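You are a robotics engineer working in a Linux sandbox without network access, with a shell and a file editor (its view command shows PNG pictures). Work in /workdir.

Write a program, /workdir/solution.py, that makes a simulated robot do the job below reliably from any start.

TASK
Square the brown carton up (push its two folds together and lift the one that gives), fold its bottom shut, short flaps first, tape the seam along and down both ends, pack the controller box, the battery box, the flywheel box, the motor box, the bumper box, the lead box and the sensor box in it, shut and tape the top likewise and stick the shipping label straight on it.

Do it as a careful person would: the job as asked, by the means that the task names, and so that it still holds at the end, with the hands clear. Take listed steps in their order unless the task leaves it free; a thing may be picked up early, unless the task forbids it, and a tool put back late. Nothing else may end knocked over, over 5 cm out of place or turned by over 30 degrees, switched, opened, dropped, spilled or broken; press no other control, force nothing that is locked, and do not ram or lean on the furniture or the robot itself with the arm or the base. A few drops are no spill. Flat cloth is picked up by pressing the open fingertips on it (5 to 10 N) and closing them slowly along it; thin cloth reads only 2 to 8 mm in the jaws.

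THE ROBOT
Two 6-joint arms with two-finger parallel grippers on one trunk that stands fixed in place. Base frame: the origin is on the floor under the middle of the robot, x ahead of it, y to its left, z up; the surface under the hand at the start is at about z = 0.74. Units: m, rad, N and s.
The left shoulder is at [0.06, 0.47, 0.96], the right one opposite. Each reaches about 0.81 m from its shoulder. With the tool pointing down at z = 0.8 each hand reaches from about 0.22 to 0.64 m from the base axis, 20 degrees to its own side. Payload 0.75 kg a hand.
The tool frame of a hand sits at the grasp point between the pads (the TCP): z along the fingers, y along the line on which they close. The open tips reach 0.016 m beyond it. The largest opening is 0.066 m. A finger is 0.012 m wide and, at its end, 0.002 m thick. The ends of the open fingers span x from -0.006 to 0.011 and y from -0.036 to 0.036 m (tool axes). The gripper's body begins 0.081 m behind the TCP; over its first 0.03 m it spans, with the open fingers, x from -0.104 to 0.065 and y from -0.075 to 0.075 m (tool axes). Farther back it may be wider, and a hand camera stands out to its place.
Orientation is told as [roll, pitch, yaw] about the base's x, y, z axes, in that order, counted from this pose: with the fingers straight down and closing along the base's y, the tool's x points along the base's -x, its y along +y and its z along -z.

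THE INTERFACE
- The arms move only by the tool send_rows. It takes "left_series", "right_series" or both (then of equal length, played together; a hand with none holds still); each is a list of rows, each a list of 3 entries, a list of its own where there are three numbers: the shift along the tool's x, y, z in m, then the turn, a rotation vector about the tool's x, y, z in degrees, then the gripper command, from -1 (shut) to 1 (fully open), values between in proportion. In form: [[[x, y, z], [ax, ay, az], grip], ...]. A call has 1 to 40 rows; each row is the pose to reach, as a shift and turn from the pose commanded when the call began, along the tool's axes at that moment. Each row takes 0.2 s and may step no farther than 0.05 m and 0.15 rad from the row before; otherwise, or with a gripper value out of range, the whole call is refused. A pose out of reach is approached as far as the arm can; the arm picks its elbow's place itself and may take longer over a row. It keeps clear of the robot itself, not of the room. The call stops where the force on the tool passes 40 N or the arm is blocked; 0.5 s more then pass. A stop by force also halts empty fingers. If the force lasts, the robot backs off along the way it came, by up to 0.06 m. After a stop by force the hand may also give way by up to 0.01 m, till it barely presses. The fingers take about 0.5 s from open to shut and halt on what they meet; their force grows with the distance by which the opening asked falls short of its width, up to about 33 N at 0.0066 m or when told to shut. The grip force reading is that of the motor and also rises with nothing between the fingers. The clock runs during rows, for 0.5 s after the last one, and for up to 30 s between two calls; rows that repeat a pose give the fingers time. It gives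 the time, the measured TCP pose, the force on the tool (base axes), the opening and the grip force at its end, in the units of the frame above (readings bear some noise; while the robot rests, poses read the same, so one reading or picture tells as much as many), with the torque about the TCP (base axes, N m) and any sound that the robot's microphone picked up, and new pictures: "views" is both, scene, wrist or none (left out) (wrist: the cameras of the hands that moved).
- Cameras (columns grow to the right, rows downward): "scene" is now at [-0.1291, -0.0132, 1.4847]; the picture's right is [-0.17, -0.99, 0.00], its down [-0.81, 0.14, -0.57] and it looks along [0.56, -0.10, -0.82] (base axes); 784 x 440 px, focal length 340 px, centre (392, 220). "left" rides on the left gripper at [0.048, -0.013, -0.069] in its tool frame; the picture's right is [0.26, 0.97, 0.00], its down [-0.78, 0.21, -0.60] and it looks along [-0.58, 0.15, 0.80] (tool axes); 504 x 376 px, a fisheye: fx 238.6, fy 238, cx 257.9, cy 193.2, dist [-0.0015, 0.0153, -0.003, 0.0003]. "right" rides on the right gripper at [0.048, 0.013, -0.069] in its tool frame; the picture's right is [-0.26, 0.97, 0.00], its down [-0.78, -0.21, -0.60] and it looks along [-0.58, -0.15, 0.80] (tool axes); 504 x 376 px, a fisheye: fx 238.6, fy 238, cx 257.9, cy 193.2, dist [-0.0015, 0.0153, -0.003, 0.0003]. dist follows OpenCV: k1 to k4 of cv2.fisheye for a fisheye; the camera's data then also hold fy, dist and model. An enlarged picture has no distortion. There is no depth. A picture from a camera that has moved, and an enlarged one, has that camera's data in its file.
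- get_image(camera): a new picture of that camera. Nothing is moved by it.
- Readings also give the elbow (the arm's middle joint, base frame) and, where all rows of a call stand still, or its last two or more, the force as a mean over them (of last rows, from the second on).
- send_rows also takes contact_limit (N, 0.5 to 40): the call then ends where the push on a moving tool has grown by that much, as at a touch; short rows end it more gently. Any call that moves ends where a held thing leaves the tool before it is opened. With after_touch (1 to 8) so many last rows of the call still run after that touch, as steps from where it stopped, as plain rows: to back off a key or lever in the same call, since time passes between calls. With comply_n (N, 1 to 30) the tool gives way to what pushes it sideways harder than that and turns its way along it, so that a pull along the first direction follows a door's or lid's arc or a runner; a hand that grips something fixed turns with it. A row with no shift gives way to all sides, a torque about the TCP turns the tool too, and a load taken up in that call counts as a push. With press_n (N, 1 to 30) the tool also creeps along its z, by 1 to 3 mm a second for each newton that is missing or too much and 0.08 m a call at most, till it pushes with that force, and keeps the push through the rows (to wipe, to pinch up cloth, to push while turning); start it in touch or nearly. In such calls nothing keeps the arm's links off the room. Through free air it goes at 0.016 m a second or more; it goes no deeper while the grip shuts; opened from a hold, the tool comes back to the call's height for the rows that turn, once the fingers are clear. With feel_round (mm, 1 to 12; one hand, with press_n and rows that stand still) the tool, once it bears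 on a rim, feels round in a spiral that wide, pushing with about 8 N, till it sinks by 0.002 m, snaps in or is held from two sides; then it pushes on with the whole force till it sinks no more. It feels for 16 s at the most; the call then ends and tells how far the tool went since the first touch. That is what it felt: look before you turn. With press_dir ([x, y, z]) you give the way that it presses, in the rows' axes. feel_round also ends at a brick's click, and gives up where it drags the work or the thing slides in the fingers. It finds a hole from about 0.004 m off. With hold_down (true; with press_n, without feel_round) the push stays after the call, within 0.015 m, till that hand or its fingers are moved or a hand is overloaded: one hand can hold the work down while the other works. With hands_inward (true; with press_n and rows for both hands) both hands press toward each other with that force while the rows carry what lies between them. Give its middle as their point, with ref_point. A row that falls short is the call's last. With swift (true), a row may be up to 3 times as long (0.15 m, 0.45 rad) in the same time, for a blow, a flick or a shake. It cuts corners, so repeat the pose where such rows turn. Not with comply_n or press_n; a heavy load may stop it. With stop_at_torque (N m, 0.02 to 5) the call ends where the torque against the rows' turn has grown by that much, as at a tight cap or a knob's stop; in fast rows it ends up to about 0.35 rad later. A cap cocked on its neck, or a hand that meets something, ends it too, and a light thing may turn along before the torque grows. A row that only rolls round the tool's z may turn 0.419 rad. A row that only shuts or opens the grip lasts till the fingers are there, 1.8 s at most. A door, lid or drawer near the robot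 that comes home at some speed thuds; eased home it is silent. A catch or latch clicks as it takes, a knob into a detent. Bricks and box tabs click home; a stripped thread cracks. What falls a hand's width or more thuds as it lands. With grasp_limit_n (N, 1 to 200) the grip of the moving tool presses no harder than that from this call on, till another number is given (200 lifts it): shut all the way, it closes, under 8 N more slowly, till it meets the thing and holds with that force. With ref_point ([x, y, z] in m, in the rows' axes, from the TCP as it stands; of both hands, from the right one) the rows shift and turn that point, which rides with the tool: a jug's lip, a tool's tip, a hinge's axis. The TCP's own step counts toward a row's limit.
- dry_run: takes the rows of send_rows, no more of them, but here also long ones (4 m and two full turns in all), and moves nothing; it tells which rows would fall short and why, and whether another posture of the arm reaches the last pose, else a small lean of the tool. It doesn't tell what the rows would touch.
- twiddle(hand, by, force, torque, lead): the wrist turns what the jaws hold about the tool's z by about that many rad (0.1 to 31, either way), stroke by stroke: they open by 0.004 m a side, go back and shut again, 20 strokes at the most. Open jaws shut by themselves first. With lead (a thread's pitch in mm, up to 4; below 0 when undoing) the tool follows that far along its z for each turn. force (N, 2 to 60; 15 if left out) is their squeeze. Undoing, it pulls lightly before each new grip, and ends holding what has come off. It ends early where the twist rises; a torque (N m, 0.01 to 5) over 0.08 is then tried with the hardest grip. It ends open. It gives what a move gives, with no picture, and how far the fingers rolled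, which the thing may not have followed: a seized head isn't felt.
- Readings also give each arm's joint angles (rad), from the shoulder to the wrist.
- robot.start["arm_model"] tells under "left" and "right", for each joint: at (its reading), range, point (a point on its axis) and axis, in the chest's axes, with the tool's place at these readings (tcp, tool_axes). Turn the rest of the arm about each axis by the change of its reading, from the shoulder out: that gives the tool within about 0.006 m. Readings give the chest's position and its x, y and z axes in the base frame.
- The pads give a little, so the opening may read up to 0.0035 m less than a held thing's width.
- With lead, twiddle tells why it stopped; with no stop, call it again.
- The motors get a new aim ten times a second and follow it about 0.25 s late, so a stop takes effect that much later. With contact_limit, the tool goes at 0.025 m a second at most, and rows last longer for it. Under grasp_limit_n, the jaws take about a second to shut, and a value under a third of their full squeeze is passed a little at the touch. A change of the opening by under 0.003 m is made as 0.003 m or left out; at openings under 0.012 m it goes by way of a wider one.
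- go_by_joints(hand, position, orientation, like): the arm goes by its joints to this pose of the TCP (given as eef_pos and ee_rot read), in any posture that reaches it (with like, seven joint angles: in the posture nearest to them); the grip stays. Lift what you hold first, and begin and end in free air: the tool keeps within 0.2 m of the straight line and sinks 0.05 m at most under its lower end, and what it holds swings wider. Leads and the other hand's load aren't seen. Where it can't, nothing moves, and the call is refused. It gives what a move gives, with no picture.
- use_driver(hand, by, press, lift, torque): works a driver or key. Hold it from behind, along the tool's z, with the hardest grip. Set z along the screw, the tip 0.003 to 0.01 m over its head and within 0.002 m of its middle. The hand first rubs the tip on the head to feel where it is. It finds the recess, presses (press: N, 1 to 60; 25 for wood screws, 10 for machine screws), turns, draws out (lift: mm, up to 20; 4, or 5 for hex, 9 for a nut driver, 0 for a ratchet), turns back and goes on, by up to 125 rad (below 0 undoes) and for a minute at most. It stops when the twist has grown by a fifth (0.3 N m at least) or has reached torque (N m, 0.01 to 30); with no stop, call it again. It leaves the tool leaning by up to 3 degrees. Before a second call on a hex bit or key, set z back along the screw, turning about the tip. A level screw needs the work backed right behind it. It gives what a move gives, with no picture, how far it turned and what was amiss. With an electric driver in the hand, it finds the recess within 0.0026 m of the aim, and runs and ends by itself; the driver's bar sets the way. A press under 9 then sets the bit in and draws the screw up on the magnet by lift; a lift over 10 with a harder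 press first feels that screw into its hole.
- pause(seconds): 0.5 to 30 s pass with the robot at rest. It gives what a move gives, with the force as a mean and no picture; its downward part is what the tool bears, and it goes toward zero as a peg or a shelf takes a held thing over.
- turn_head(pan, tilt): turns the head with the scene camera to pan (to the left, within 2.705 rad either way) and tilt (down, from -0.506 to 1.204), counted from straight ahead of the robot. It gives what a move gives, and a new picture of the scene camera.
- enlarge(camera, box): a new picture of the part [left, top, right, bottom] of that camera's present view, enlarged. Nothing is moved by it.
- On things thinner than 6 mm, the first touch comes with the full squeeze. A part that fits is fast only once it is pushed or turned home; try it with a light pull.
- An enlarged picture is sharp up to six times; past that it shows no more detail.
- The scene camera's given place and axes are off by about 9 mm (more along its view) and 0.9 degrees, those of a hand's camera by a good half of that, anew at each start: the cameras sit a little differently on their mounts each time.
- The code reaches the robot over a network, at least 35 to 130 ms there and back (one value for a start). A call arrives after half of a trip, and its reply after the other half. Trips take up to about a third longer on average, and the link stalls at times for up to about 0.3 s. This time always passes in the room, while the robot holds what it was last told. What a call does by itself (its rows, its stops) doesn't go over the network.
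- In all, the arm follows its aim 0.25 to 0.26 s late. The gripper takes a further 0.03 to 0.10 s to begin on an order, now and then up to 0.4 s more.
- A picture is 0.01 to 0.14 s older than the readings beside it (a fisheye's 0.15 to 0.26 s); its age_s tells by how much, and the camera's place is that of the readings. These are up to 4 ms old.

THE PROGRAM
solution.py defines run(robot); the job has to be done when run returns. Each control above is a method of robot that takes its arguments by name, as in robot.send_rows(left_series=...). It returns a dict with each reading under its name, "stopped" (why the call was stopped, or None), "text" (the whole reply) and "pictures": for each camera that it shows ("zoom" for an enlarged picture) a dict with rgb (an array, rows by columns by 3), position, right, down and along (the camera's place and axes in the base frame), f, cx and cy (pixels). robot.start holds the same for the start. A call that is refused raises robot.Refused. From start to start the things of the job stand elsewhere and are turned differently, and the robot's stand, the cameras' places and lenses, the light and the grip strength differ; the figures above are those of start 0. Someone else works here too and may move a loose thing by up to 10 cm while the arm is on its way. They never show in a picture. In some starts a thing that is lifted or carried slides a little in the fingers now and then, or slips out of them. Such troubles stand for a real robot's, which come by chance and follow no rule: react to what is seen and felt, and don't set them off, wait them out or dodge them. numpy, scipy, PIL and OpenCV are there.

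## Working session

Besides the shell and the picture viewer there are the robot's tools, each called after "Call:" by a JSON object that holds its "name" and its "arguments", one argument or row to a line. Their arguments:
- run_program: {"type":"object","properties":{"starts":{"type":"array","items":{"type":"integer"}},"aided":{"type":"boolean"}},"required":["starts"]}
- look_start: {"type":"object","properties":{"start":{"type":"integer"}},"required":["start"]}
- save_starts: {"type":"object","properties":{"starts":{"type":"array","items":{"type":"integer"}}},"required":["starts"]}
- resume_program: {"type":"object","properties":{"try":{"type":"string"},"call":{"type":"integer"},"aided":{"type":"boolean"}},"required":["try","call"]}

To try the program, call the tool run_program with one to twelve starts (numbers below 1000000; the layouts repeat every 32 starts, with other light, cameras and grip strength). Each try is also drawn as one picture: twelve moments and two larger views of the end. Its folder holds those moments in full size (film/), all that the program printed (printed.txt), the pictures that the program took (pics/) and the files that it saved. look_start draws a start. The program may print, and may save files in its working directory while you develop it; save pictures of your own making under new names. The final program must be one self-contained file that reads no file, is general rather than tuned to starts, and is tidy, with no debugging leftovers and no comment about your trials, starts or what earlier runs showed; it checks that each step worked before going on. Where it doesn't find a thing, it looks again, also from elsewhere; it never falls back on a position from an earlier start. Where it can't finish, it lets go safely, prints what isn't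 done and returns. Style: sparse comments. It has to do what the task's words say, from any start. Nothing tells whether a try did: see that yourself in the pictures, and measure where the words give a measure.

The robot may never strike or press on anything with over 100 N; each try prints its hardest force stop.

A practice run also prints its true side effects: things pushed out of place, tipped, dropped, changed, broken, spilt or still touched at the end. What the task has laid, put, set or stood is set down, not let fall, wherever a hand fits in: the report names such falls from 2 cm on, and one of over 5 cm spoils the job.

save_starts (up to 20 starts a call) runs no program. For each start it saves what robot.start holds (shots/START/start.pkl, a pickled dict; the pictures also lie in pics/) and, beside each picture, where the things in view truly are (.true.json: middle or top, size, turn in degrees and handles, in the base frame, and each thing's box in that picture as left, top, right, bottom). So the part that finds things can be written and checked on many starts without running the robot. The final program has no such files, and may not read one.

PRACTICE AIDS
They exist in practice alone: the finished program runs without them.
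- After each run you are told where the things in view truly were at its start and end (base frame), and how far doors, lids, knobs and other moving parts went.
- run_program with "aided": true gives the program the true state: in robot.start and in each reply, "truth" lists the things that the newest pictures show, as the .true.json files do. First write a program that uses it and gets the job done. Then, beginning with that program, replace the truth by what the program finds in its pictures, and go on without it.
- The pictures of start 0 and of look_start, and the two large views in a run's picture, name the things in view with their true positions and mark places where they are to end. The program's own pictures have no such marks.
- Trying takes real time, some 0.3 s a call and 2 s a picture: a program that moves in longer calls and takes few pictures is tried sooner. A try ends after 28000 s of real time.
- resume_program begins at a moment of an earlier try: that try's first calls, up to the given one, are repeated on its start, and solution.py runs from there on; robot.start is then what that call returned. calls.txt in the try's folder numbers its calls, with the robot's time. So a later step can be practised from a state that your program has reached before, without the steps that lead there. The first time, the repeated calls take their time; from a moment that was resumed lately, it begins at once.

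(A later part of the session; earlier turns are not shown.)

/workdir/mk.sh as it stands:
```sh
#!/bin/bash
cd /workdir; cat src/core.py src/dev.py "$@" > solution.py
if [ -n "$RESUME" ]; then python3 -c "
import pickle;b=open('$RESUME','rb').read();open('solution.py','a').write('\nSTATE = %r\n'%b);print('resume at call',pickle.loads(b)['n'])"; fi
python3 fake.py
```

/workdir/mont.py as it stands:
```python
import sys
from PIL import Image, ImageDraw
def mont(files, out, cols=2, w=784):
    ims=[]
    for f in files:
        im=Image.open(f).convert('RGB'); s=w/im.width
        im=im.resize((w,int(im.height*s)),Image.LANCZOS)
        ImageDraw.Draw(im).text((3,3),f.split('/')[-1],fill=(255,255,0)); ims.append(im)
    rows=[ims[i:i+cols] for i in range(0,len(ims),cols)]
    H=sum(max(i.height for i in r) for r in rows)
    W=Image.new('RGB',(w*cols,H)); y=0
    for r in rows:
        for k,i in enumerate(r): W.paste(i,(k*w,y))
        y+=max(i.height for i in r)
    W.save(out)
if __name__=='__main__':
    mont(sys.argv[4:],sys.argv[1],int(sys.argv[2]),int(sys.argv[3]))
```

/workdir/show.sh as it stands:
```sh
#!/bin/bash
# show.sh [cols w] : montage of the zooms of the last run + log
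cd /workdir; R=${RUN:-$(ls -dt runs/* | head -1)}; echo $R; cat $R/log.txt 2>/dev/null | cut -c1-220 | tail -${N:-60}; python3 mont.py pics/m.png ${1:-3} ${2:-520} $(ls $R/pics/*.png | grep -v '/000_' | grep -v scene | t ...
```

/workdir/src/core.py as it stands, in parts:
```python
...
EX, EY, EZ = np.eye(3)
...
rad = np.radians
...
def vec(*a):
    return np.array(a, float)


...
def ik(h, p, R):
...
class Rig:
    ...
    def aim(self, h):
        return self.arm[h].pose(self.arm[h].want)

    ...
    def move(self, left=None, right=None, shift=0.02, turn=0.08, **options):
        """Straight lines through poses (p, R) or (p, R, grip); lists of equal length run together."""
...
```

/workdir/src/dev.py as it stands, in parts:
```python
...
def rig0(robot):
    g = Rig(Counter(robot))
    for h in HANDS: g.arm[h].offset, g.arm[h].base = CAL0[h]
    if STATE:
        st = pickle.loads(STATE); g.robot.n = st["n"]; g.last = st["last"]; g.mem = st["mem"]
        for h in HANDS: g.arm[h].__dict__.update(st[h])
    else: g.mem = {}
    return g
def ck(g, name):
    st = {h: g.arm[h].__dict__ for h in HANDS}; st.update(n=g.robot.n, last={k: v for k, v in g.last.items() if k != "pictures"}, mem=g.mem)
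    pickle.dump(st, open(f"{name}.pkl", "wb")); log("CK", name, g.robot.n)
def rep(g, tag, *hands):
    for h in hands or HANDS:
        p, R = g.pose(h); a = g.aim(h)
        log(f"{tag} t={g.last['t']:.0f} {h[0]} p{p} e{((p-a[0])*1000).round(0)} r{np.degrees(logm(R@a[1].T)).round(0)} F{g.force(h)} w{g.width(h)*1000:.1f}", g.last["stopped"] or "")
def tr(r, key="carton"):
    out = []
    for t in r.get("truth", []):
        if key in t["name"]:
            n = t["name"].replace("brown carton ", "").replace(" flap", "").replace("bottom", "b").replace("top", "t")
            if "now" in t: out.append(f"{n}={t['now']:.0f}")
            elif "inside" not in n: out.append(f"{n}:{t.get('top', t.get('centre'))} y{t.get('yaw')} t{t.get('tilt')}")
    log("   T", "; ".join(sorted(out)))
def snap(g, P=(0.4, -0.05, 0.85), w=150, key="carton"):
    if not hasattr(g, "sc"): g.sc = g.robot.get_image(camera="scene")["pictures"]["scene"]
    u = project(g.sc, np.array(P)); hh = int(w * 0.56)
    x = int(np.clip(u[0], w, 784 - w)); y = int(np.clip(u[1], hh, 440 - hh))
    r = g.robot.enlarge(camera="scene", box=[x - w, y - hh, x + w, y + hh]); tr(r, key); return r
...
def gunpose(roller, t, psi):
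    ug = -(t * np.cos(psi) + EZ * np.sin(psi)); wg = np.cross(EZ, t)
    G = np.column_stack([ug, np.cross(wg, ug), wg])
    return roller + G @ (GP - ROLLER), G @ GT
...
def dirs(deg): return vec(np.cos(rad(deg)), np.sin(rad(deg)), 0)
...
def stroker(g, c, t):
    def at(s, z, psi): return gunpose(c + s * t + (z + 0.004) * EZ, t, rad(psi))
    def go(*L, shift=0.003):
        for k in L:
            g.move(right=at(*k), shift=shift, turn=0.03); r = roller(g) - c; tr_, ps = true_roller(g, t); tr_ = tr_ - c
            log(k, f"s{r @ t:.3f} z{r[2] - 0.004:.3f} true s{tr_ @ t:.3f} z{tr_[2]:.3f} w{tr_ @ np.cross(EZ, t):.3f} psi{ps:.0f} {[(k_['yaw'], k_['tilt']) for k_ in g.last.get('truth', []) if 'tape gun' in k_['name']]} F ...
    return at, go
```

Call:
{"name": "resume_program", "arguments": {
  "try": "030_start0",
  "call": 133,
  "aided": true
}}

```text
start 0: the program ran to its end; ended at 476 s after 52 calls; force stops 0; side effects: sp carton back bottom is still touched; sp carton front bottom is still touched; sp gun is still touched; picture: runs/048_start0/film.png
truly, at the start (base frame, m): controller box middle [0.504, 0.351, 0.752], turned -90.0 degrees; brown carton inside top [0.357, -0.026, 0.828], turned -94.0 degrees; battery box middle [0.346, 0.275, 0.756], turned 169.0 degrees; flywheel box middle [0.573, -0.086, 0.75], turned 89.0 degrees; motor box middle [0.469, 0.225, 0.759], turned -131.0 degrees; bumper box middle [0.613, 0.326, 0.754], turned -10.0 degrees; lead box middle [0.589, -0.2, 0.753], turned 131.0 degrees; sensor box middle [0.63, 0.07, 0.751], turned 156.0 degrees; shipping label middle [0.682, -0.331, 0.815], turned -88.0 degrees; brown carton front bottom flap middle [0.308, -0.022, 0.742], turned to 0.0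 degrees (shut 90.0, open 0.0); brown carton back bottom flap middle [0.295, -0.191, 0.752], turned to 0.0 degrees (shut 90.0, open 0.0); brown carton left bottom flap middle [0.315, 0.013, 0.749], turned to 0.0 degrees (shut 90.0, open 0.0); brown carton back wall middle [0.388, -0.199, 0.752], turned to 178.0 degrees (shut 90.0, open 0.0); brown carton left wall middle [0.404, 0.006, 0.749], turned to 2.0 degrees (shut 90.0, open 0.0); brown carton left top flap middle [0.494, -0.001, 0.749], turned to 0.0 degrees (shut 90.0, open 0.0); brown carton front top flap middle [0.495, -0.037, 0.742], turned to 0.0 degrees (shut 90.0, open 0.0)
truly, at the end (base frame, m): brown carton middle [0.352, -0.194, 0.876], turned -37.0 degrees; controller box middle [0.504, 0.351, 0.752], turned -90.0 degrees; brown carton inside top [0.404, -0.125, 0.921], turned -37.0 degrees; battery box middle [0.346, 0.275, 0.756], turned 169.0 degrees; bumper box middle [0.613, 0.326, 0.754], turned -10.0 degrees; sensor box middle [0.63, 0.07, 0.751], turned 156.0 degrees; shipping label middle [0.682, -0.331, 0.815], turned -88.0 degrees; brown carton left bottom flap middle [0.342, -0.079, 0.923], turned to 90.0 degrees (shut 90.0, open 0.0); brown carton left wall middle [0.308, -0.053, 0.876], turned to 89.0 degrees (shut 90.0, open 0.0); red tape gun middle [0.624, -0.32, 0.983], turned 138.0 degrees; brown carton front bottom flap middle [0.378, -0.16, 0.927], turned to 90.3 degrees (shut 90.0, open 0.0); brown carton back bottom flap middle [0.433, -0.092, 0.927], turned to 90.3 degrees (shut 90.0, open 0.0); brown carton back wall middle [0.458, -0.057, 0.876], turned to 91.0 degrees (shut 90.0, open 0.0); brown carton left top flap middle [0.308, -0.053, 0.786], turned to -0.1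 degrees (shut 90.0, open 0.0); brown carton right bottom flap middle [0.469, -0.172, 0.923], turned to 90.0 degrees (shut 90.0, open 0.0); brown carton front top flap middle [0.353, -0.194, 0.783], turned to 0.9 degrees (shut 90.0, open 0.0)
truly, parts that move: brown carton front bottom flap turns from 90 (shut) to 0 (open) degrees: 0 at the start, -1.2 to 90.3 on the way, 90.3 at the end; brown carton back bottom flap turns from 90 (shut) to 0 (open) degrees: 0 at the start, -1.3 to 90.3 on the way, 90.3 at the end; brown carton left bottom flap turns from 90 (shut) to 0 (open) degrees: 0 at the start, 0 to 90 on the way, 90 at the end; brown carton back wall turns from 90 (shut) to 0 (open) degrees: 178 at the start, 90.8 to 178 on the way, 91 at the end; brown carton left wall turns from 90 (shut) to 0 (open) degrees: 2 at the start, 2 to 89.2 on the way, 89 at the end; brown carton left top flap turns from 90 (shut) to 0 (open) degrees: 0 at the start, -0.1 to 0 on the way, -0.1 at the end; brown carton front top flap turns from 90 (shut) to 0 (open) degrees: 0 at the start, -0.1 to 1 on the way, 0.9 at the end; brown carton right bottom flap turns from 90 (shut) to 0 (open) degrees: 86.7 at the start, 86.3 to 90 on the way, 90 at the end
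```

```bash
cd /workdir; ./show.sh 3 440
```

```text
runs/048_start0
plan right 0.81 (array([ 0.795,  0.137,  1.454,  0.012,  1.058, -1.594]), array([ 0.952,  0.201,  1.63 ,  0.214,  1.387, -0.48 ]))
pinch t=399 r p[ 0.305 -0.066  0.99 ] e[ 1.  1. -1.] r[-0.  0. -0.] F[0.1 0.9 0.3] w2.3 
end t=407 r p[ 0.333 -0.189  0.992] e[-0. -1. -1.] r[-0.  1. -0.] F[2.  4.8 1.8] w2.3 
   T back b=-1; back wall=92; brown carton:[0.335, -0.191, 0.876] y-41.0 t90; front b=0; front t=1; left b=86; left wall=88; right b=86; right wall=88
CK yawed 145
plan left 0.78 (array([ 0.589,  0.371,  1.282, -0.248,  0.353, -1.486]), array([1.115, 0.44 , 1.591, 1.098, 1.122, 0.427]))
plan right 0.73 (array([ 0.825, -0.573,  2.048,  0.042,  0.236, -0.083]), array([0.842, 0.046, 2.379, 0.123, 0.575, 0.001]))
   T back b=-1; back wall=92; brown carton:[0.335, -0.191, 0.876] y-41.0 t90; front b=0; front t=1; left b=86; left wall=88; right b=86; right wall=88
60 t=428 l p[ 0.372 -0.027  0.98 ] e[14.  8.  7.] r[-0. -1.  2.] F[5.9 3.2 7.4] w0.0 
60 t=428 r p[ 0.345 -0.142  0.982] e[-0. -0.  7.] r[ 0. -1. -0.] F[-5.6 -6.4  2.6] w42.4 
   T back b=46; back wall=91; brown carton:[0.352, -0.195, 0.876] y-37.0 t90; front b=52; front t=1; left b=88; left wall=89; right b=88; right wall=89
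100 t=430 l p[ 0.353 -0.047  0.945] e[ 2. -3. 13.] r[-1. -1.  1.] F[ 1.  -0.6 10.3] w0.0 
100 t=430 r p[ 0.356 -0.129  0.948] e[ 3.  4. 14.] r[ 1. -2. -0.] F[-0.8  0.8  9.1] w42.3 
   T back b=90; back wall=91; brown carton:[0.353, -0.194, 0.876] y-37.0 t90; front b=90; front t=0; left b=90; left t=-0; left wall=89; right b=90
   T back b=77; back wall=91; brown carton:[0.353, -0.193, 0.876] y-37.0 t90; front b=90; front t=-0; left b=90; left t=-0; left wall=89; right b=90
hold t=443 l p[ 0.331 -0.071  0.946] e[ 1. -5. 20.] r[-2. -1. -0.] F[ 0.1 -1.5 13.1] w65.8 
hold t=443 r p[ 0.356 -0.129  0.948] e[ 3.  4. 14.] r[ 1. -2.  0.] F[ 0.7 -0.4 10.7] w42.3 
   T back b=90; back wall=91; brown carton:[0.353, -0.193, 0.876] y-37.0 t90; front b=90; front t=-0; left b=90; left t=-0; left wall=89; right b=90
off t=445 l p[ 0.331 -0.071  0.946] e[ 1. -5. 20.] r[-2. -2. -1.] F[ 0.8 -0.1 14.9] w65.8 
off t=445 r p[ 0.351 -0.136  1.051] e[ 1. -0.  3.] r[-0. -1. -0.] F[-0.4  0.8 -1.4] w42.4 
   T back b=90; back wall=91; brown carton:[0.352, -0.194, 0.876] y-37.0 t90; front b=90; front t=1; left b=90; left t=-0; left wall=89; right b=90
gun t=463 l p[ 0.33  -0.072  0.947] e[ 0. -6. 21.] r[-2. -2. -1.] F[ 0.5 -0.2 14.8] w65.8 
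gun t=463 r p[ 0.394 -0.435  1.017] e[ -6.   1. -18.] r[1. 4. 0.] F[ 1.1  0.4 -6.5] w21.7 
   T red tape gun:[0.456, -0.432, 1.016] y-13.0 t5
CK gun 178
plan right 0.43 (array([-0.082, -0.087,  0.834, -2.45 , -1.404, -0.798]), array([ 0.654,  0.777,  1.785, -1.895, -0.608, -0.376]))
ready t=476 l p[ 0.33  -0.071  0.946] e[ 0. -6. 20.] r[-2. -2. -1.] F[-0.3 -0.3 14.2] w65.8 
ready t=476 r p[ 0.651 -0.334  1.039] e[-0. -0.  1.] r[ 0.  0. -0.] F[ 3.  -0.4 -5.5] w21.7 
   T red tape gun:[0.624, -0.32, 0.983] y138.0 t90
    {'name': 'brown carton', 'centre': [0.352, -0.194, 0.876], 'yaw': -37.0, 'tilt': 90}
    {'name': 'brown carton inside', 'top': [0.404, -0.125, 0.921], 'yaw': -37.0}
    {'name': 'brown carton left bottom flap', 'centre': [0.342, -0.079, 0.923], 'axis': [0.61, 0.79, 0.0], 'pivot': [0.308, -0.053, 0.923], 'now': 90.0}
    {'name': 'brown carton left wall', 'centre': [0.308, -0.053, 0.876], 'axis': [0.0, 0.0, 1.0], 'pivot': [0.361, 0.013, 0.876], 'now': 89.0}
    {'name': 'brown carton front bottom flap', 'centre': [0.378, -0.16, 0.927], 'axis': [-0.8, 0.6, 0.0], 'pivot': [0.352, -0.194, 0.927], 'now': 90.3}
    {'name': 'brown carton back bottom flap', 'centre': [0.433, -0.092, 0.927], 'axis': [0.8, -0.6, 0.0], 'pivot': [0.458, -0.057, 0.927], 'now': 90.3}
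    {'name': 'brown carton back wall', 'centre': [0.458, -0.057, 0.876], 'axis': [0.0, 0.0, 1.0], 'pivot': [0.553, -0.131, 0.876], 'now': 91.0}
    {'name': 'brown carton left top flap', 'centre': [0.308, -0.053, 0.786], 'axis': [-0.61, -0.79, 0.0], 'pivot': [0.308, -0.053, 0.83], 'now': -0.1}
    {'name': 'brown carton right bottom flap', 'centre': [0.469, -0.172, 0.923], 'axis': [-0.61, -0.79, 0.0], 'pivot': [0.503, -0.199, 0.923], 'now': 90.0}
CK ready 185
```

View /workdir/pics/m.png

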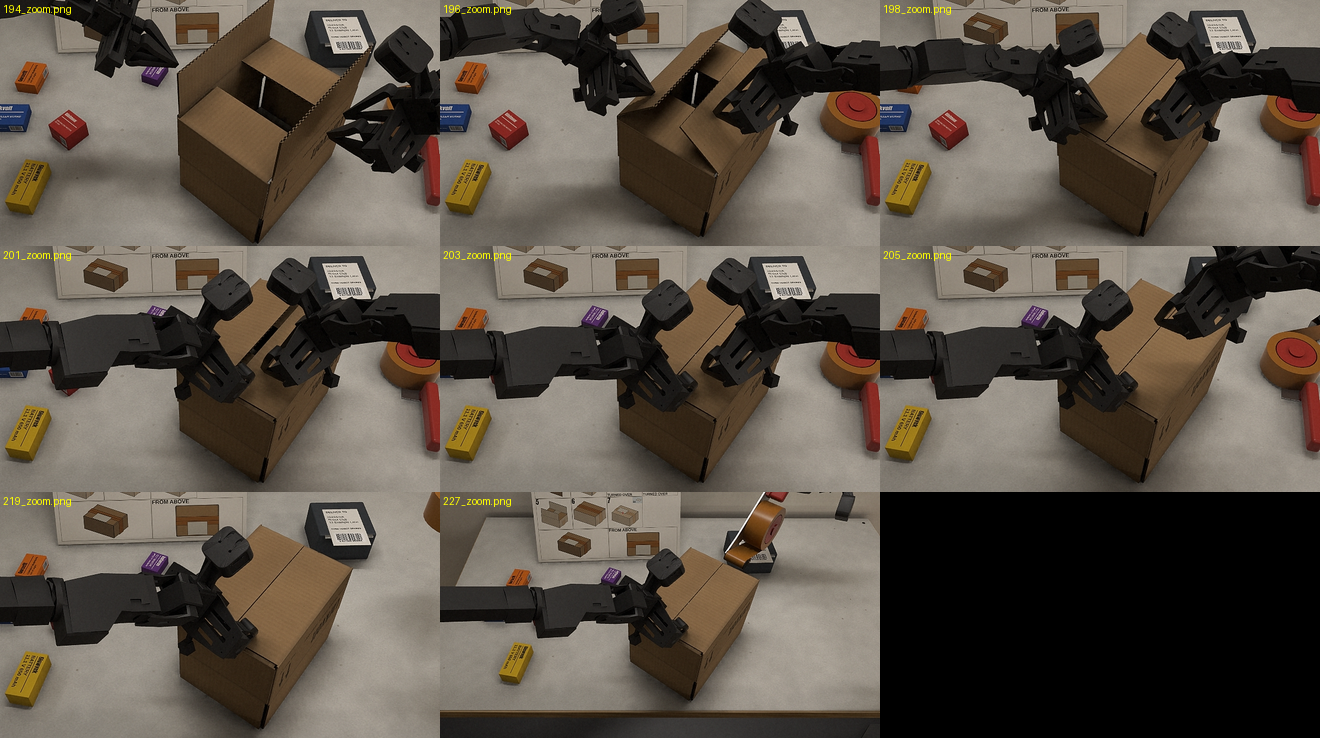

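```bash
cd /workdir; cat > an7.py <<'E'
exec(open('an4.py').read().split('if __name__')[0])
for top in (.931,.845):
  for (x,y,d) in ((.40,-.125,143),):
    c=vec(x,y,0); t=dirs(d); print(top,x,y,d)
    for s,z,psi in ((-.134,-.05,145),(-.134,0,130),(-.12,.012,110),(-.06,.012,90),(0,.012,75),(0.06,.012,55),(.12,.012,35),(.13,0,18),(.11,-.04,18)):
        S=ik('right',*gunpose(c+s*t+(top+z)*EZ,t,rad(psi)))
        print('   ',s,z,psi,[np.degrees(q).round(0) for q in S])
E
python3 an7.py
```

```text
0.931 0.4 -0.125 143
    -0.134 -0.05 145 [array([ -3.,  55.,  46.,  71.,  83., 142.]), array([  -3.,   55.,   46., -109.,  -83.,  -38.])]
    -0.134 0 130 [array([  0.,  39.,  53.,  63.,  78., 140.]), array([   0.,   39.,   53., -117.,  -78.,  -40.])]
    -0.12 0.012 110 [array([  8.,  20.,  70.,  52.,  65., 133.]), array([   8.,   20.,   70., -128.,  -65.,  -47.])]
    -0.06 0.012 90 [array([ 26.,   0.,  91.,  32.,  43., 139.]), array([  26.,    0.,   91., -148.,  -43.,  -41.])]
    0 0.012 75 [array([ 50.,  -7.,  99., -11.,  33., 175.]), array([ 50.,  -7.,  99., 169., -33.,  -5.])]
    0.06 0.012 55 [array([  77.,   -1.,   98.,  -58.,   49., -147.]), array([ 77.,  -1.,  98., 122., -49.,  33.])]
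    0.12 0.012 35 [array([  95.,   17.,   88.,  -74.,   69., -141.]), array([ 95.,  17.,  88., 106., -69.,  39.])]
    0.13 0 18 [array([ 100.,   31.,   84.,  -84.,   79., -142.]), array([100.,  31.,  84.,  96., -79.,  38.])]
    0.11 -0.04 18 [array([  99.,   32.,   91.,  -86.,   76., -134.]), array([ 99.,  32.,  91.,  94., -76.,  46.])]
0.845 0.4 -0.125 143
    -0.134 -0.05 145 [array([ -3.,  62.,  49.,  72.,  80., 132.]), array([  -3.,   62.,   49., -108.,  -80.,  -48.])]
    -0.134 0 130 [array([  0.,  42.,  63.,  66.,  72., 127.]), array([   0.,   42.,   63., -114.,  -72.,  -53.])]
    -0.12 0.012 110 [array([  8.,  22.,  83.,  59.,  56., 118.]), array([   8.,   22.,   83., -121.,  -56.,  -62.])]
    -0.06 0.012 90 [array([ 26.,   3., 104.,  46.,  30., 122.]), array([  26.,    3.,  104., -134.,  -30.,  -58.])]
    0 0.012 75 [array([  50.,   -4.,  113.,  -21.,   17., -174.]), array([ 50.,  -4., 113., 159., -17.,   6.])]
    0.06 0.012 55 [array([  77.,    4.,  110.,  -73.,   42., -126.]), array([ 77.,   4., 110., 107., -42.,  54.])]
    0.12 0.012 35 [array([  95.,   23.,   96.,  -80.,   66., -126.]), array([ 95.,  23.,  96., 100., -66.,  54.])]
    0.13 0 18 [array([ 100.,   39.,   87.,  -86.,   78., -130.]), array([100.,  39.,  87.,  94., -78.,  50.])]
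    0.11 -0.04 18 [array([  99.,   42.,   92.,  -89.,   76., -123.]), array([ 99.,  42.,  92.,  91., -76.,  57.])]
```

```bash
cd /workdir; cat > exp/e30.py <<'E'
def run(robot):
    g = rig0(robot); robot = g.robot
    t = dirs(143); c = vec(0.405, -0.125, 0.931)
    def look(s): snap(g, c + s * t, 70, "brown carton wall")
    at, go = stroker(g, c, t)
    go((-0.165, -0.055, 143), (-0.14, -0.055, 143), shift=0.01)
    go((-0.125, -0.055, 143), (-0.112, -0.055, 143)); rep(g, "wall"); tr(g.last)
    go(*[(-0.112, z, 143) for z in (-0.04, -0.025, -0.01)]); rep(g, "wall"); tr(g.last); look(-0.12)
    go((-0.112, -0.002, 135), (-0.10, 0.0, 125), (-0.08, 0.0, 115), (-0.05, 0.0, 110), (-0.02, 0, 110)); look(-0.08)
    lp, lR = g.aim("left"); g.move(left=[(lp + 0.05 * EZ, lR), (lp + 0.12 * EZ + vec(-0.03, 0.25, 0), lR)]); tr(g.last)
    go((0.02, 0, 110), (0.06, 0, 110), (0.1, 0, 110), (0.115, 0, 110)); look(0); ck(g, "top")
    go((0.13, 0.05, 110), (0.15, 0.13, 110), shift=0.01); look(0); tr(g.last); ck(g, "strip1")
E
RESUME=runs/048_start0/ready.pkl ./mk.sh exp/e30.py
```

```text
resume at call 185
fake ok 19 calls 525 s
```

Call:
{"name": "resume_program", "arguments": {
  "try": "048_start0",
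  "call": 185,
  "aided": true
}}

```text
start 0: the program ran to its end; ended at 526 s after 24 calls; force stops 0; side effects: sp gun is still touched; picture: runs/049_start0/film.png
truly, at the start (base frame, m): controller box middle [0.504, 0.351, 0.752], turned -90.0 degrees; brown carton inside top [0.357, -0.026, 0.828], turned -94.0 degrees; battery box middle [0.346, 0.275, 0.756], turned 169.0 degrees; flywheel box middle [0.573, -0.086, 0.75], turned 89.0 degrees; motor box middle [0.469, 0.225, 0.759], turned -131.0 degrees; bumper box middle [0.613, 0.326, 0.754], turned -10.0 degrees; lead box middle [0.589, -0.2, 0.753], turned 131.0 degrees; sensor box middle [0.63, 0.07, 0.751], turned 156.0 degrees; shipping label middle [0.682, -0.331, 0.815], turned -88.0 degrees; brown carton front bottom flap middle [0.308, -0.022, 0.742], turned to 0.0 degrees (shut 90.0, open 0.0); brown carton back bottom flap middle [0.295, -0.191, 0.752], turned to 0.0 degrees (shut 90.0, open 0.0); brown carton left bottom flap middle [0.315, 0.013, 0.749], turned to 0.0 degrees (shut 90.0, open 0.0); brown carton back wall middle [0.388, -0.199, 0.752], turned to 178.0 degrees (shut 90.0, open 0.0); brown carton left wall middle [0.404, 0.006, 0.749], turned to 2.0 degrees (shut 90.0, open 0.0); brown carton left top flap middle [0.494, -0.001, 0.749], turned to 0.0 degrees (shut 90.0, open 0.0); brown carton front top flap middle [0.495, -0.037, 0.742], turned to 0.0 degrees (shut 90.0, open 0.0)
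truly, at the end (base frame, m): brown carton middle [0.344, 0.002, 0.876], turned 17.0 degrees; controller box middle [0.504, 0.351, 0.752], turned -90.0 degrees; brown carton inside top [0.319, 0.085, 0.921], turned 17.0 degrees; battery box middle [0.346, 0.275, 0.756], turned 169.0 degrees; flywheel box middle [0.576, -0.086, 0.75], turned 84.0 degrees; motor box middle [0.469, 0.225, 0.759], turned -131.0 degrees; bumper box middle [0.613, 0.326, 0.754], turned -10.0 degrees; lead box middle [0.589, -0.2, 0.753], turned 131.0 degrees; sensor box middle [0.63, 0.07, 0.751], turned 156.0 degrees; shipping label middle [0.682, -0.331, 0.815], turned -88.0 degrees; red tape gun middle [0.377, -0.087, 1.175], turned 89.0 degrees; brown carton back bottom flap middle [0.309, 0.137, 0.953], turned to 52.7 degrees (shut 90.0, open 0.0); brown carton back wall middle [0.3, 0.17, 0.876], turned to 92.0 degrees (shut 90.0, open 0.0); brown carton right bottom flap middle [0.397, 0.11, 0.924], turned to 88.8 degrees (shut 90.0, open 0.0); brown carton front bottom flap middle [0.334, 0.035, 0.953], turned to 52.7 degrees (shut 90.0, open 0.0); brown carton left bottom flap middle [0.247, 0.062, 0.924], turned to 88.8 degrees (shut 90.0, open 0.0)
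truly, parts that move: brown carton front bottom flap turns from 90 (shut) to 0 (open) degrees: 0 at the start, -1.2 to 90.3 on the way, 52.7 at the end; brown carton back bottom flap turns from 90 (shut) to 0 (open) degrees: 0 at the start, -1.3 to 90.3 on the way, 52.7 at the end; brown carton left bottom flap turns from 90 (shut) to 0 (open) degrees: 0 at the start, 0 to 90 on the way, 88.8 at the end; brown carton back wall turns from 90 (shut) to 0 (open) degrees: 178 at the start, 90.8 to 178 on the way, 92 at the end; brown carton left wall turns from 90 (shut) to 0 (open) degrees: 2 at the start, 2 to 89.2 on the way, 87.9 at the end; brown carton left top flap turns from 90 (shut) to 0 (open) degrees: 0 at the start, -0.1 to 0 on the way, -0.1 at the end; brown carton front top flap turns from 90 (shut) to 0 (open) degrees: 0 at the start, -0.1 to 1 on the way, 0.5 at the end; brown carton right bottom flap turns from 90 (shut) to 0 (open) degrees: 86.7 at the start, 86.3 to 90 on the way, 88.8 at the end
```

```bash
cd /workdir; ./show.sh 2 560
```

```text
runs/049_start0
(-0.165, -0.055, 143) s-0.165 z-0.039 true s-0.165 z-0.038 w-0.001 psi142 [(141.0, 91)] F3.2 -4.4 w21.7
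   #187 send_rows: stopped in row 3 (right hand): the arm was blocked; the commanded pose is now the measured one
(-0.14, -0.055, 143) s-0.146 z-0.068 true s-0.146 z-0.066 w-0.001 psi146 [(142.0, 89)] F6.5 -4.4 w21.7
(-0.125, -0.055, 143) s-0.135 z-0.057 true s-0.135 z-0.055 w0.007 psi142 [(142.0, 90)] F-9.0 -5.1 w21.7
(-0.112, -0.055, 143) s-0.121 z-0.056 true s-0.121 z-0.055 w0.007 psi141 [(142.0, 90)] F-8.1 -5.0 w21.7
wall t=484 l p[ 0.331 -0.073  0.95 ] e[ 1. -7. 24.] r[-3. -2. -1.] F[-0.8 -0.2  5.1] w65.9 
wall t=484 r p[ 0.642 -0.304  0.971] e[ 3. -7.  3.] r[-1. -1.  0.] F[ 8.9 -1.7 -5. ] w21.7 
   T back b=87; back wall=92; brown carton:[0.338, -0.184, 0.876] y-36.0 t90; front b=87; left b=90; left t=-0; left wall=88; right b=90
(-0.112, -0.04, 143) s-0.121 z-0.039 true s-0.121 z-0.039 w0.005 psi141 [(142.0, 90)] F-2.3 -6.5 w21.7
(-0.112, -0.025, 143) s-0.120 z-0.026 true s-0.120 z-0.024 w0.006 psi142 [(142.0, 90)] F-2.6 -7.4 w21.7
(-0.112, -0.01, 143) s-0.120 z-0.011 true s-0.120 z-0.010 w0.006 psi142 [(142.0, 90)] F-1.9 -6.5 w21.7
wall t=489 l p[ 0.331 -0.073  0.951] e[ 1. -7. 24.] r[-3. -2. -1.] F[-0.5 -1.4  4.8] w65.9 
wall t=489 r p[ 0.642 -0.302  1.015] e[ 3. -6.  3.] r[-0. -1. -0.] F[ 1.9 -0.6 -6.5] w21.7 
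   T back b=86; back wall=92; brown carton:[0.339, -0.183, 0.876] y-36.0 t90; front b=85; left b=90; left t=-0; left wall=88; right b=90
   T 
(-0.112, -0.002, 135) s-0.119 z-0.002 true s-0.119 z-0.002 w0.006 psi134 [(142.0, 90)] F-7.5 -3.1 w21.7
(-0.1, 0.0, 125) s-0.113 z-0.001 true s-0.112 z-0.001 w0.008 psi124 [(142.0, 90)] F-6.4 -3.3 w21.7
(-0.08, 0.0, 115) s-0.093 z-0.000 true s-0.093 z-0.000 w0.008 psi114 [(143.0, 90)] F-6.6 -3.2 w21.7
(-0.05, 0.0, 110) s-0.063 z0.001 true s-0.063 z0.001 w0.007 psi109 [(142.0, 90)] F-6.4 -3.1 w21.7
(-0.02, 0, 110) s-0.032 z0.001 true s-0.032 z0.001 w0.007 psi109 [(142.0, 90)] F-5.3 -3.0 w21.7
   T 
   T back b=53; back wall=92; brown carton:[0.273, -0.128, 0.876] y-35.0 t90; front b=53; left b=89; left wall=88; right b=89; right wall=88
(0.02, 0, 110) s0.002 z0.001 true s-0.004 z-0.003 w0.002 psi106 [(127.0, 94)] F-6.9 -2.5 w22.1
(0.06, 0, 110) s0.041 z0.005 true s0.030 z-0.004 w-0.016 psi103 [(84.0, 110)] F-6.2 -2.2 w22.4
(0.1, 0, 110) s0.074 z0.002 true s0.059 z-0.008 w-0.015 psi102 [(80.0, 110)] F-8.9 -2.4 w22.5
(0.115, 0, 110) s0.082 z0.003 true s0.062 z-0.008 w-0.015 psi99 [(76.0, 111)] F-10.5 -0.6 w22.9
   T 
CK top 206
(0.13, 0.05, 110) s0.126 z0.054 true s0.114 z0.043 w-0.016 psi105 [(90.0, 108)] F-0.6 -6.0 w22.2
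(0.15, 0.13, 110) s0.146 z0.137 true s0.134 z0.128 w-0.013 psi106 [(89.0, 109)] F-0.3 -7.3 w22.2
   T 
   T back b=53; back wall=92; brown carton:[0.344, 0.002, 0.876] y17.0 t90; front b=53; left b=89; right b=89; right wall=88
CK strip1 209
```

View /workdir/pics/m.png

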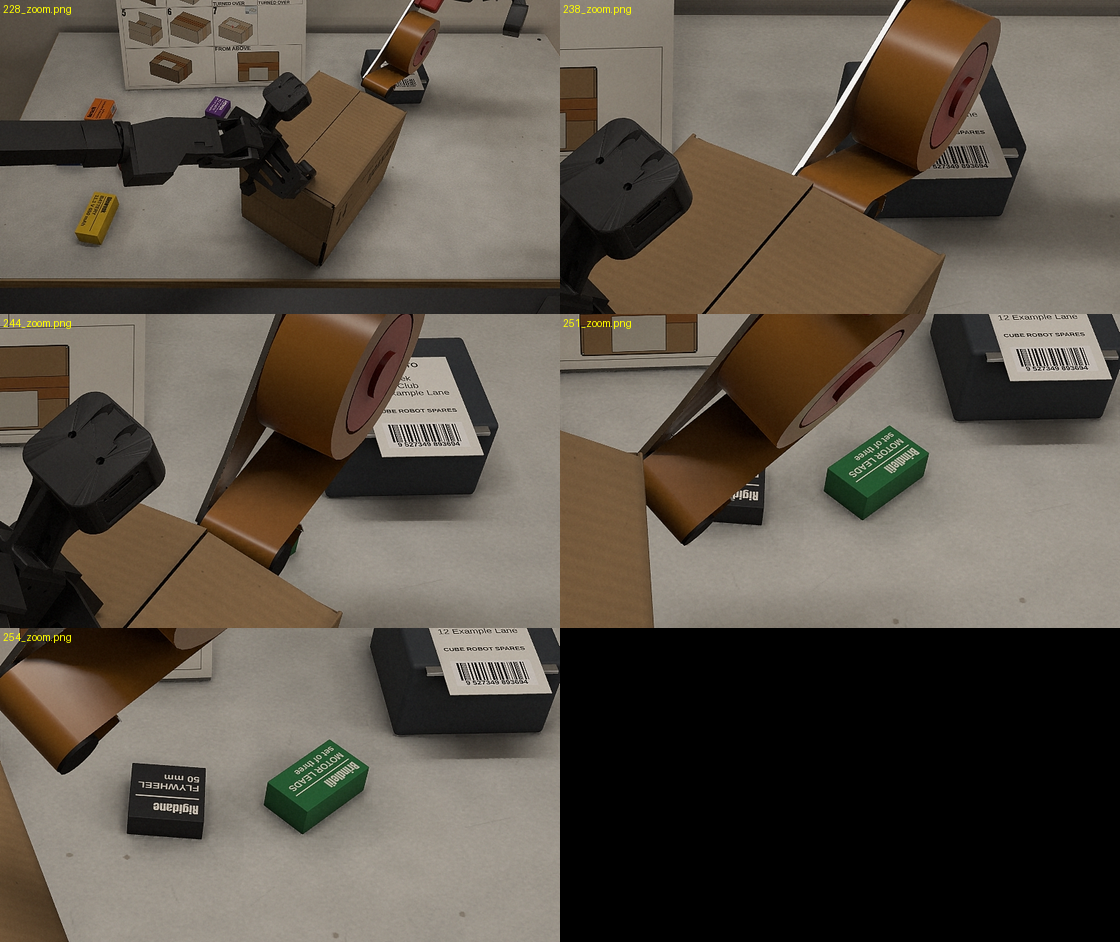

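```bash
cd /workdir
cat > exp/e30.py <<'E'
def run(robot):
    g = rig0(robot); robot = g.robot
    t = dirs(143); c = vec(0.405, -0.125, 0.931)
    def look(s): snap(g, c + s * t, 70, "brown carton wall")
    lp, lR = g.aim("left"); g.move(left=(lp - 0.025 * EZ, lR), shift=0.004); rep(g, "press", "left"); tr(g.last)
    at, go = stroker(g, c, t)
    go((-0.165, -0.055, 135), (-0.14, -0.055, 137), shift=0.005)
    go((-0.125, -0.055, 137), (-0.112, -0.055, 137)); rep(g, "wall"); tr(g.last)
    go(*[(-0.112, z, 137) for z in (-0.04, -0.025, -0.01)]); rep(g, "wall"); tr(g.last); look(-0.12)
    go((-0.115, 0.008, 132), (-0.105, 0.012, 125), (-0.09, 0.004, 115), (-0.05, 0.002, 110), (-0.02, 0.002, 110)); look(-0.08); ck(g, "mid")
    g.move(left=[(lp + 0.05 * EZ, lR), (lp + 0.12 * EZ + vec(-0.03, 0.25, 0), lR)]); tr(g.last)
    go((0.02, 0.002, 110), (0.06, 0.002, 110), (0.1, 0.002, 110), (0.115, 0.002, 110)); look(0); ck(g, "top")
    go((0.13, 0.05, 110), (0.15, 0.13, 110), shift=0.01); look(0); tr(g.last); ck(g, "strip1")
E
RESUME=runs/048_start0/ready.pkl ./mk.sh exp/e30.py
```

```text
resume at call 185
fake ok 20 calls 527 s
```

Call:
{"name": "resume_program", "arguments": {
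  "try": "048_start0",
  "call": 185,
  "aided": true
}}

```text
start 0: the program ran to its end; ended at 528 s after 25 calls; force stops 0; side effects: sp gun is still touched; picture: runs/050_start0/film.png
truly, at the start (base frame, m): controller box middle [0.504, 0.351, 0.752], turned -90.0 degrees; brown carton inside top [0.357, -0.026, 0.828], turned -94.0 degrees; battery box middle [0.346, 0.275, 0.756], turned 169.0 degrees; flywheel box middle [0.573, -0.086, 0.75], turned 89.0 degrees; motor box middle [0.469, 0.225, 0.759], turned -131.0 degrees; bumper box middle [0.613, 0.326, 0.754], turned -10.0 degrees; lead box middle [0.589, -0.2, 0.753], turned 131.0 degrees; sensor box middle [0.63, 0.07, 0.751], turned 156.0 degrees; shipping label middle [0.682, -0.331, 0.815], turned -88.0 degrees; brown carton front bottom flap middle [0.308, -0.022, 0.742], turned to 0.0 degrees (shut 90.0, open 0.0); brown carton back bottom flap middle [0.295, -0.191, 0.752], turned to 0.0 degrees (shut 90.0, open 0.0); brown carton left bottom flap middle [0.315, 0.013, 0.749], turned to 0.0 degrees (shut 90.0, open 0.0); brown carton back wall middle [0.388, -0.199, 0.752], turned to 178.0 degrees (shut 90.0, open 0.0); brown carton left wall middle [0.404, 0.006, 0.749], turned to 2.0 degrees (shut 90.0, open 0.0); brown carton left top flap middle [0.494, -0.001, 0.749], turned to 0.0 degrees (shut 90.0, open 0.0); brown carton front top flap middle [0.495, -0.037, 0.742], turned to 0.0 degrees (shut 90.0, open 0.0)
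truly, at the end (base frame, m): brown carton middle [0.352, -0.194, 0.876], turned -37.0 degrees; controller box middle [0.504, 0.351, 0.752], turned -90.0 degrees; brown carton inside top [0.404, -0.125, 0.921], turned -37.0 degrees; battery box middle [0.346, 0.275, 0.756], turned 169.0 degrees; flywheel box middle [0.576, -0.086, 0.75], turned 84.0 degrees; motor box middle [0.469, 0.225, 0.759], turned -131.0 degrees; bumper box middle [0.613, 0.326, 0.754], turned -10.0 degrees; sensor box middle [0.63, 0.07, 0.751], turned 156.0 degrees; shipping label middle [0.682, -0.331, 0.815], turned -88.0 degrees; red tape gun middle [0.354, -0.1, 1.187], turned 136.0 degrees; brown carton left wall middle [0.308, -0.053, 0.876], turned to 89.0 degrees (shut 90.0, open 0.0); brown carton left bottom flap middle [0.342, -0.079, 0.923], turned to 89.9 degrees (shut 90.0, open 0.0); brown carton back bottom flap middle [0.432, -0.092, 0.927], turned to 90.1 degrees (shut 90.0, open 0.0); brown carton front bottom flap middle [0.378, -0.16, 0.927], turned to 90.1 degrees (shut 90.0, open 0.0); brown carton back wall middle [0.458, -0.057, 0.876], turned to 91.0 degrees (shut 90.0, open 0.0); brown carton left top flap middle [0.308, -0.053, 0.787], turned to -0.1 degrees (shut 90.0, open 0.0)
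truly, parts that move: brown carton front bottom flap turns from 90 (shut) to 0 (open) degrees: 0 at the start, 0 to 90.3 on the way, 90.1 at the end; brown carton back bottom flap turns from 90 (shut) to 0 (open) degrees: 0 at the start, 0 to 90.3 on the way, 90.1 at the end; brown carton left bottom flap turns from 90 (shut) to 0 (open) degrees: 0 at the start, 0 to 90 on the way, 89.9 at the end; brown carton back wall turns from 90 (shut) to 0 (open) degrees: 178 at the start, 91 to 178 on the way, 91 at the end; brown carton left wall turns from 90 (shut) to 0 (open) degrees: 2 at the start, 2 to 89 on the way, 89 at the end; brown carton left top flap turns from 90 (shut) to 0 (open) degrees: 0 at the start, -0.1 to 0 on the way, -0.1 at the end; brown carton front top flap turns from 90 (shut) to 0 (open) degrees: 0 at the start, 0 to 0.9 on the way, 0.8 at the end; brown carton right bottom flap turns from 90 (shut) to 0 (open) degrees: 90 at the start, 89.9 to 90 on the way, 89.9 at the end
```

```bash
cd /workdir; ./show.sh 2 460
```

```text
runs/050_start0
press t=478 l p[ 0.332 -0.077  0.946] e[  2. -11.  45.] r[-4. -3. -1.] F[ 0.5 -0.9 22.7] w65.8 
   T back b=90; back wall=91; brown carton:[0.352, -0.194, 0.876] y-37.0 t90; front b=90; front t=1; left b=90; left t=-0; left wall=89; right b=90
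(-0.165, -0.055, 135) s-0.164 z-0.039 true s-0.164 z-0.038 w-0.001 psi134 [(140.0, 92)] F6.1 -5.4 w21.7
(-0.14, -0.055, 137) s-0.140 z-0.044 true s-0.139 z-0.043 w-0.001 psi136 [(140.0, 92)] F-6.9 -4.2 w21.7
   #189 send_rows: heard: rip
(-0.125, -0.055, 137) s-0.137 z-0.048 true s-0.138 z-0.050 w0.003 psi133 [(139.0, 92)] F-11.4 -4.0 w21.7
(-0.112, -0.055, 137) s-0.128 z-0.047 true s-0.136 z-0.058 w0.006 psi130 [(140.0, 93)] F-12.0 -3.4 w22.7
wall t=486 l p[ 0.332 -0.077  0.947] e[  3. -11.  45.] r[-5. -3. -1.] F[ 0.   0.1 24.7] w65.8 
wall t=486 r p[ 0.637 -0.301  1.002] e[  6. -11.  16.] r[-0. -3. -1.] F[12.1 -3.8 -3.4] w22.7 
   T back b=90; back wall=91; brown carton:[0.352, -0.194, 0.876] y-37.0 t90; front b=90; front t=1; left b=90; left t=-0; left wall=89; right b=90
(-0.112, -0.04, 137) s-0.125 z-0.036 true s-0.136 z-0.050 w0.005 psi128 [(140.0, 93)] F-5.0 -6.2 w23.0
(-0.112, -0.025, 137) s-0.125 z-0.022 true s-0.136 z-0.036 w0.005 psi128 [(141.0, 93)] F-6.4 -6.6 w23.0
   #193 send_rows: heard: rip
(-0.112, -0.01, 137) s-0.125 z-0.008 true s-0.136 z-0.022 w0.005 psi128 [(141.0, 92)] F-5.5 -5.5 w23.1
wall t=491 l p[ 0.332 -0.077  0.945] e[  3. -11.  44.] r[-5. -3. -1.] F[-0.7  0.7 25.2] w65.8 
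wall t=491 r p[ 0.633 -0.297  1.042] e[ 3. -7. 12.] r[-1. -3. -0.] F[ 4.1 -3.7 -5.5] w23.1 
   T back b=90; back wall=91; brown carton:[0.352, -0.194, 0.876] y-37.0 t90; front b=90; front t=1; left b=90; left t=-0; left wall=89; right b=90
   T 
   #196 send_rows: heard: rip
(-0.115, 0.008, 132) s-0.122 z0.020 true s-0.134 z0.005 w0.004 psi125 [(140.0, 92)] F-2.9 -4.8 w23.1
   #197 send_rows: heard: rip
(-0.105, 0.012, 125) s-0.104 z0.024 true s-0.103 z0.022 w0.004 psi124 [(141.0, 91)] F-5.3 -3.8 w21.7
(-0.09, 0.004, 115) s-0.087 z0.019 true s-0.087 z0.018 w0.004 psi115 [(139.0, 92)] F-3.7 -2.3 w21.7
(-0.05, 0.002, 110) s-0.045 z0.018 true s-0.046 z0.017 w0.004 psi110 [(138.0, 92)] F-3.5 -2.1 w21.7
   #200 send_rows: heard: snap
(-0.02, 0.002, 110) s-0.017 z0.018 true s-0.016 z0.018 w0.004 psi110 [(137.0, 92)] F-3.4 -2.0 w21.7
   T 
CK mid 201
   T back b=90; back wall=91; brown carton:[0.352, -0.194, 0.876] y-37.0 t90; front b=90; left b=90; left t=-0; left wall=89; right b=90; right t=0; right wall=89
(0.02, 0.002, 110) s0.024 z0.018 true s0.024 z0.017 w0.004 psi110 [(138.0, 92)] F-2.5 -2.4 w21.7
(0.06, 0.002, 110) s0.065 z0.018 true s0.065 z0.017 w0.005 psi110 [(138.0, 92)] F-2.2 -2.2 w21.7
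(0.1, 0.002, 110) s0.104 z0.018 true s0.104 z0.017 w0.005 psi110 [(137.0, 92)] F-2.3 -1.6 w21.7
(0.115, 0.002, 110) s0.119 z0.018 true s0.121 z0.018 w0.005 psi111 [(138.0, 92)] F-0.8 -2.3 w21.7
   T 
CK top 207
(0.13, 0.05, 110) s0.134 z0.065 true s0.134 z0.065 w0.006 psi111 [(138.0, 92)] F-0.6 -6.5 w21.7
(0.15, 0.13, 110) s0.153 z0.148 true s0.155 z0.148 w0.011 psi111 [(136.0, 93)] F1.2 -6.7 w21.7
   T 
   T back b=90; back wall=91; brown carton:[0.352, -0.194, 0.876] y-37.0 t90; front b=90; left b=90; left t=-0; left wall=89; right b=90; right wall=89
CK strip1 210
```

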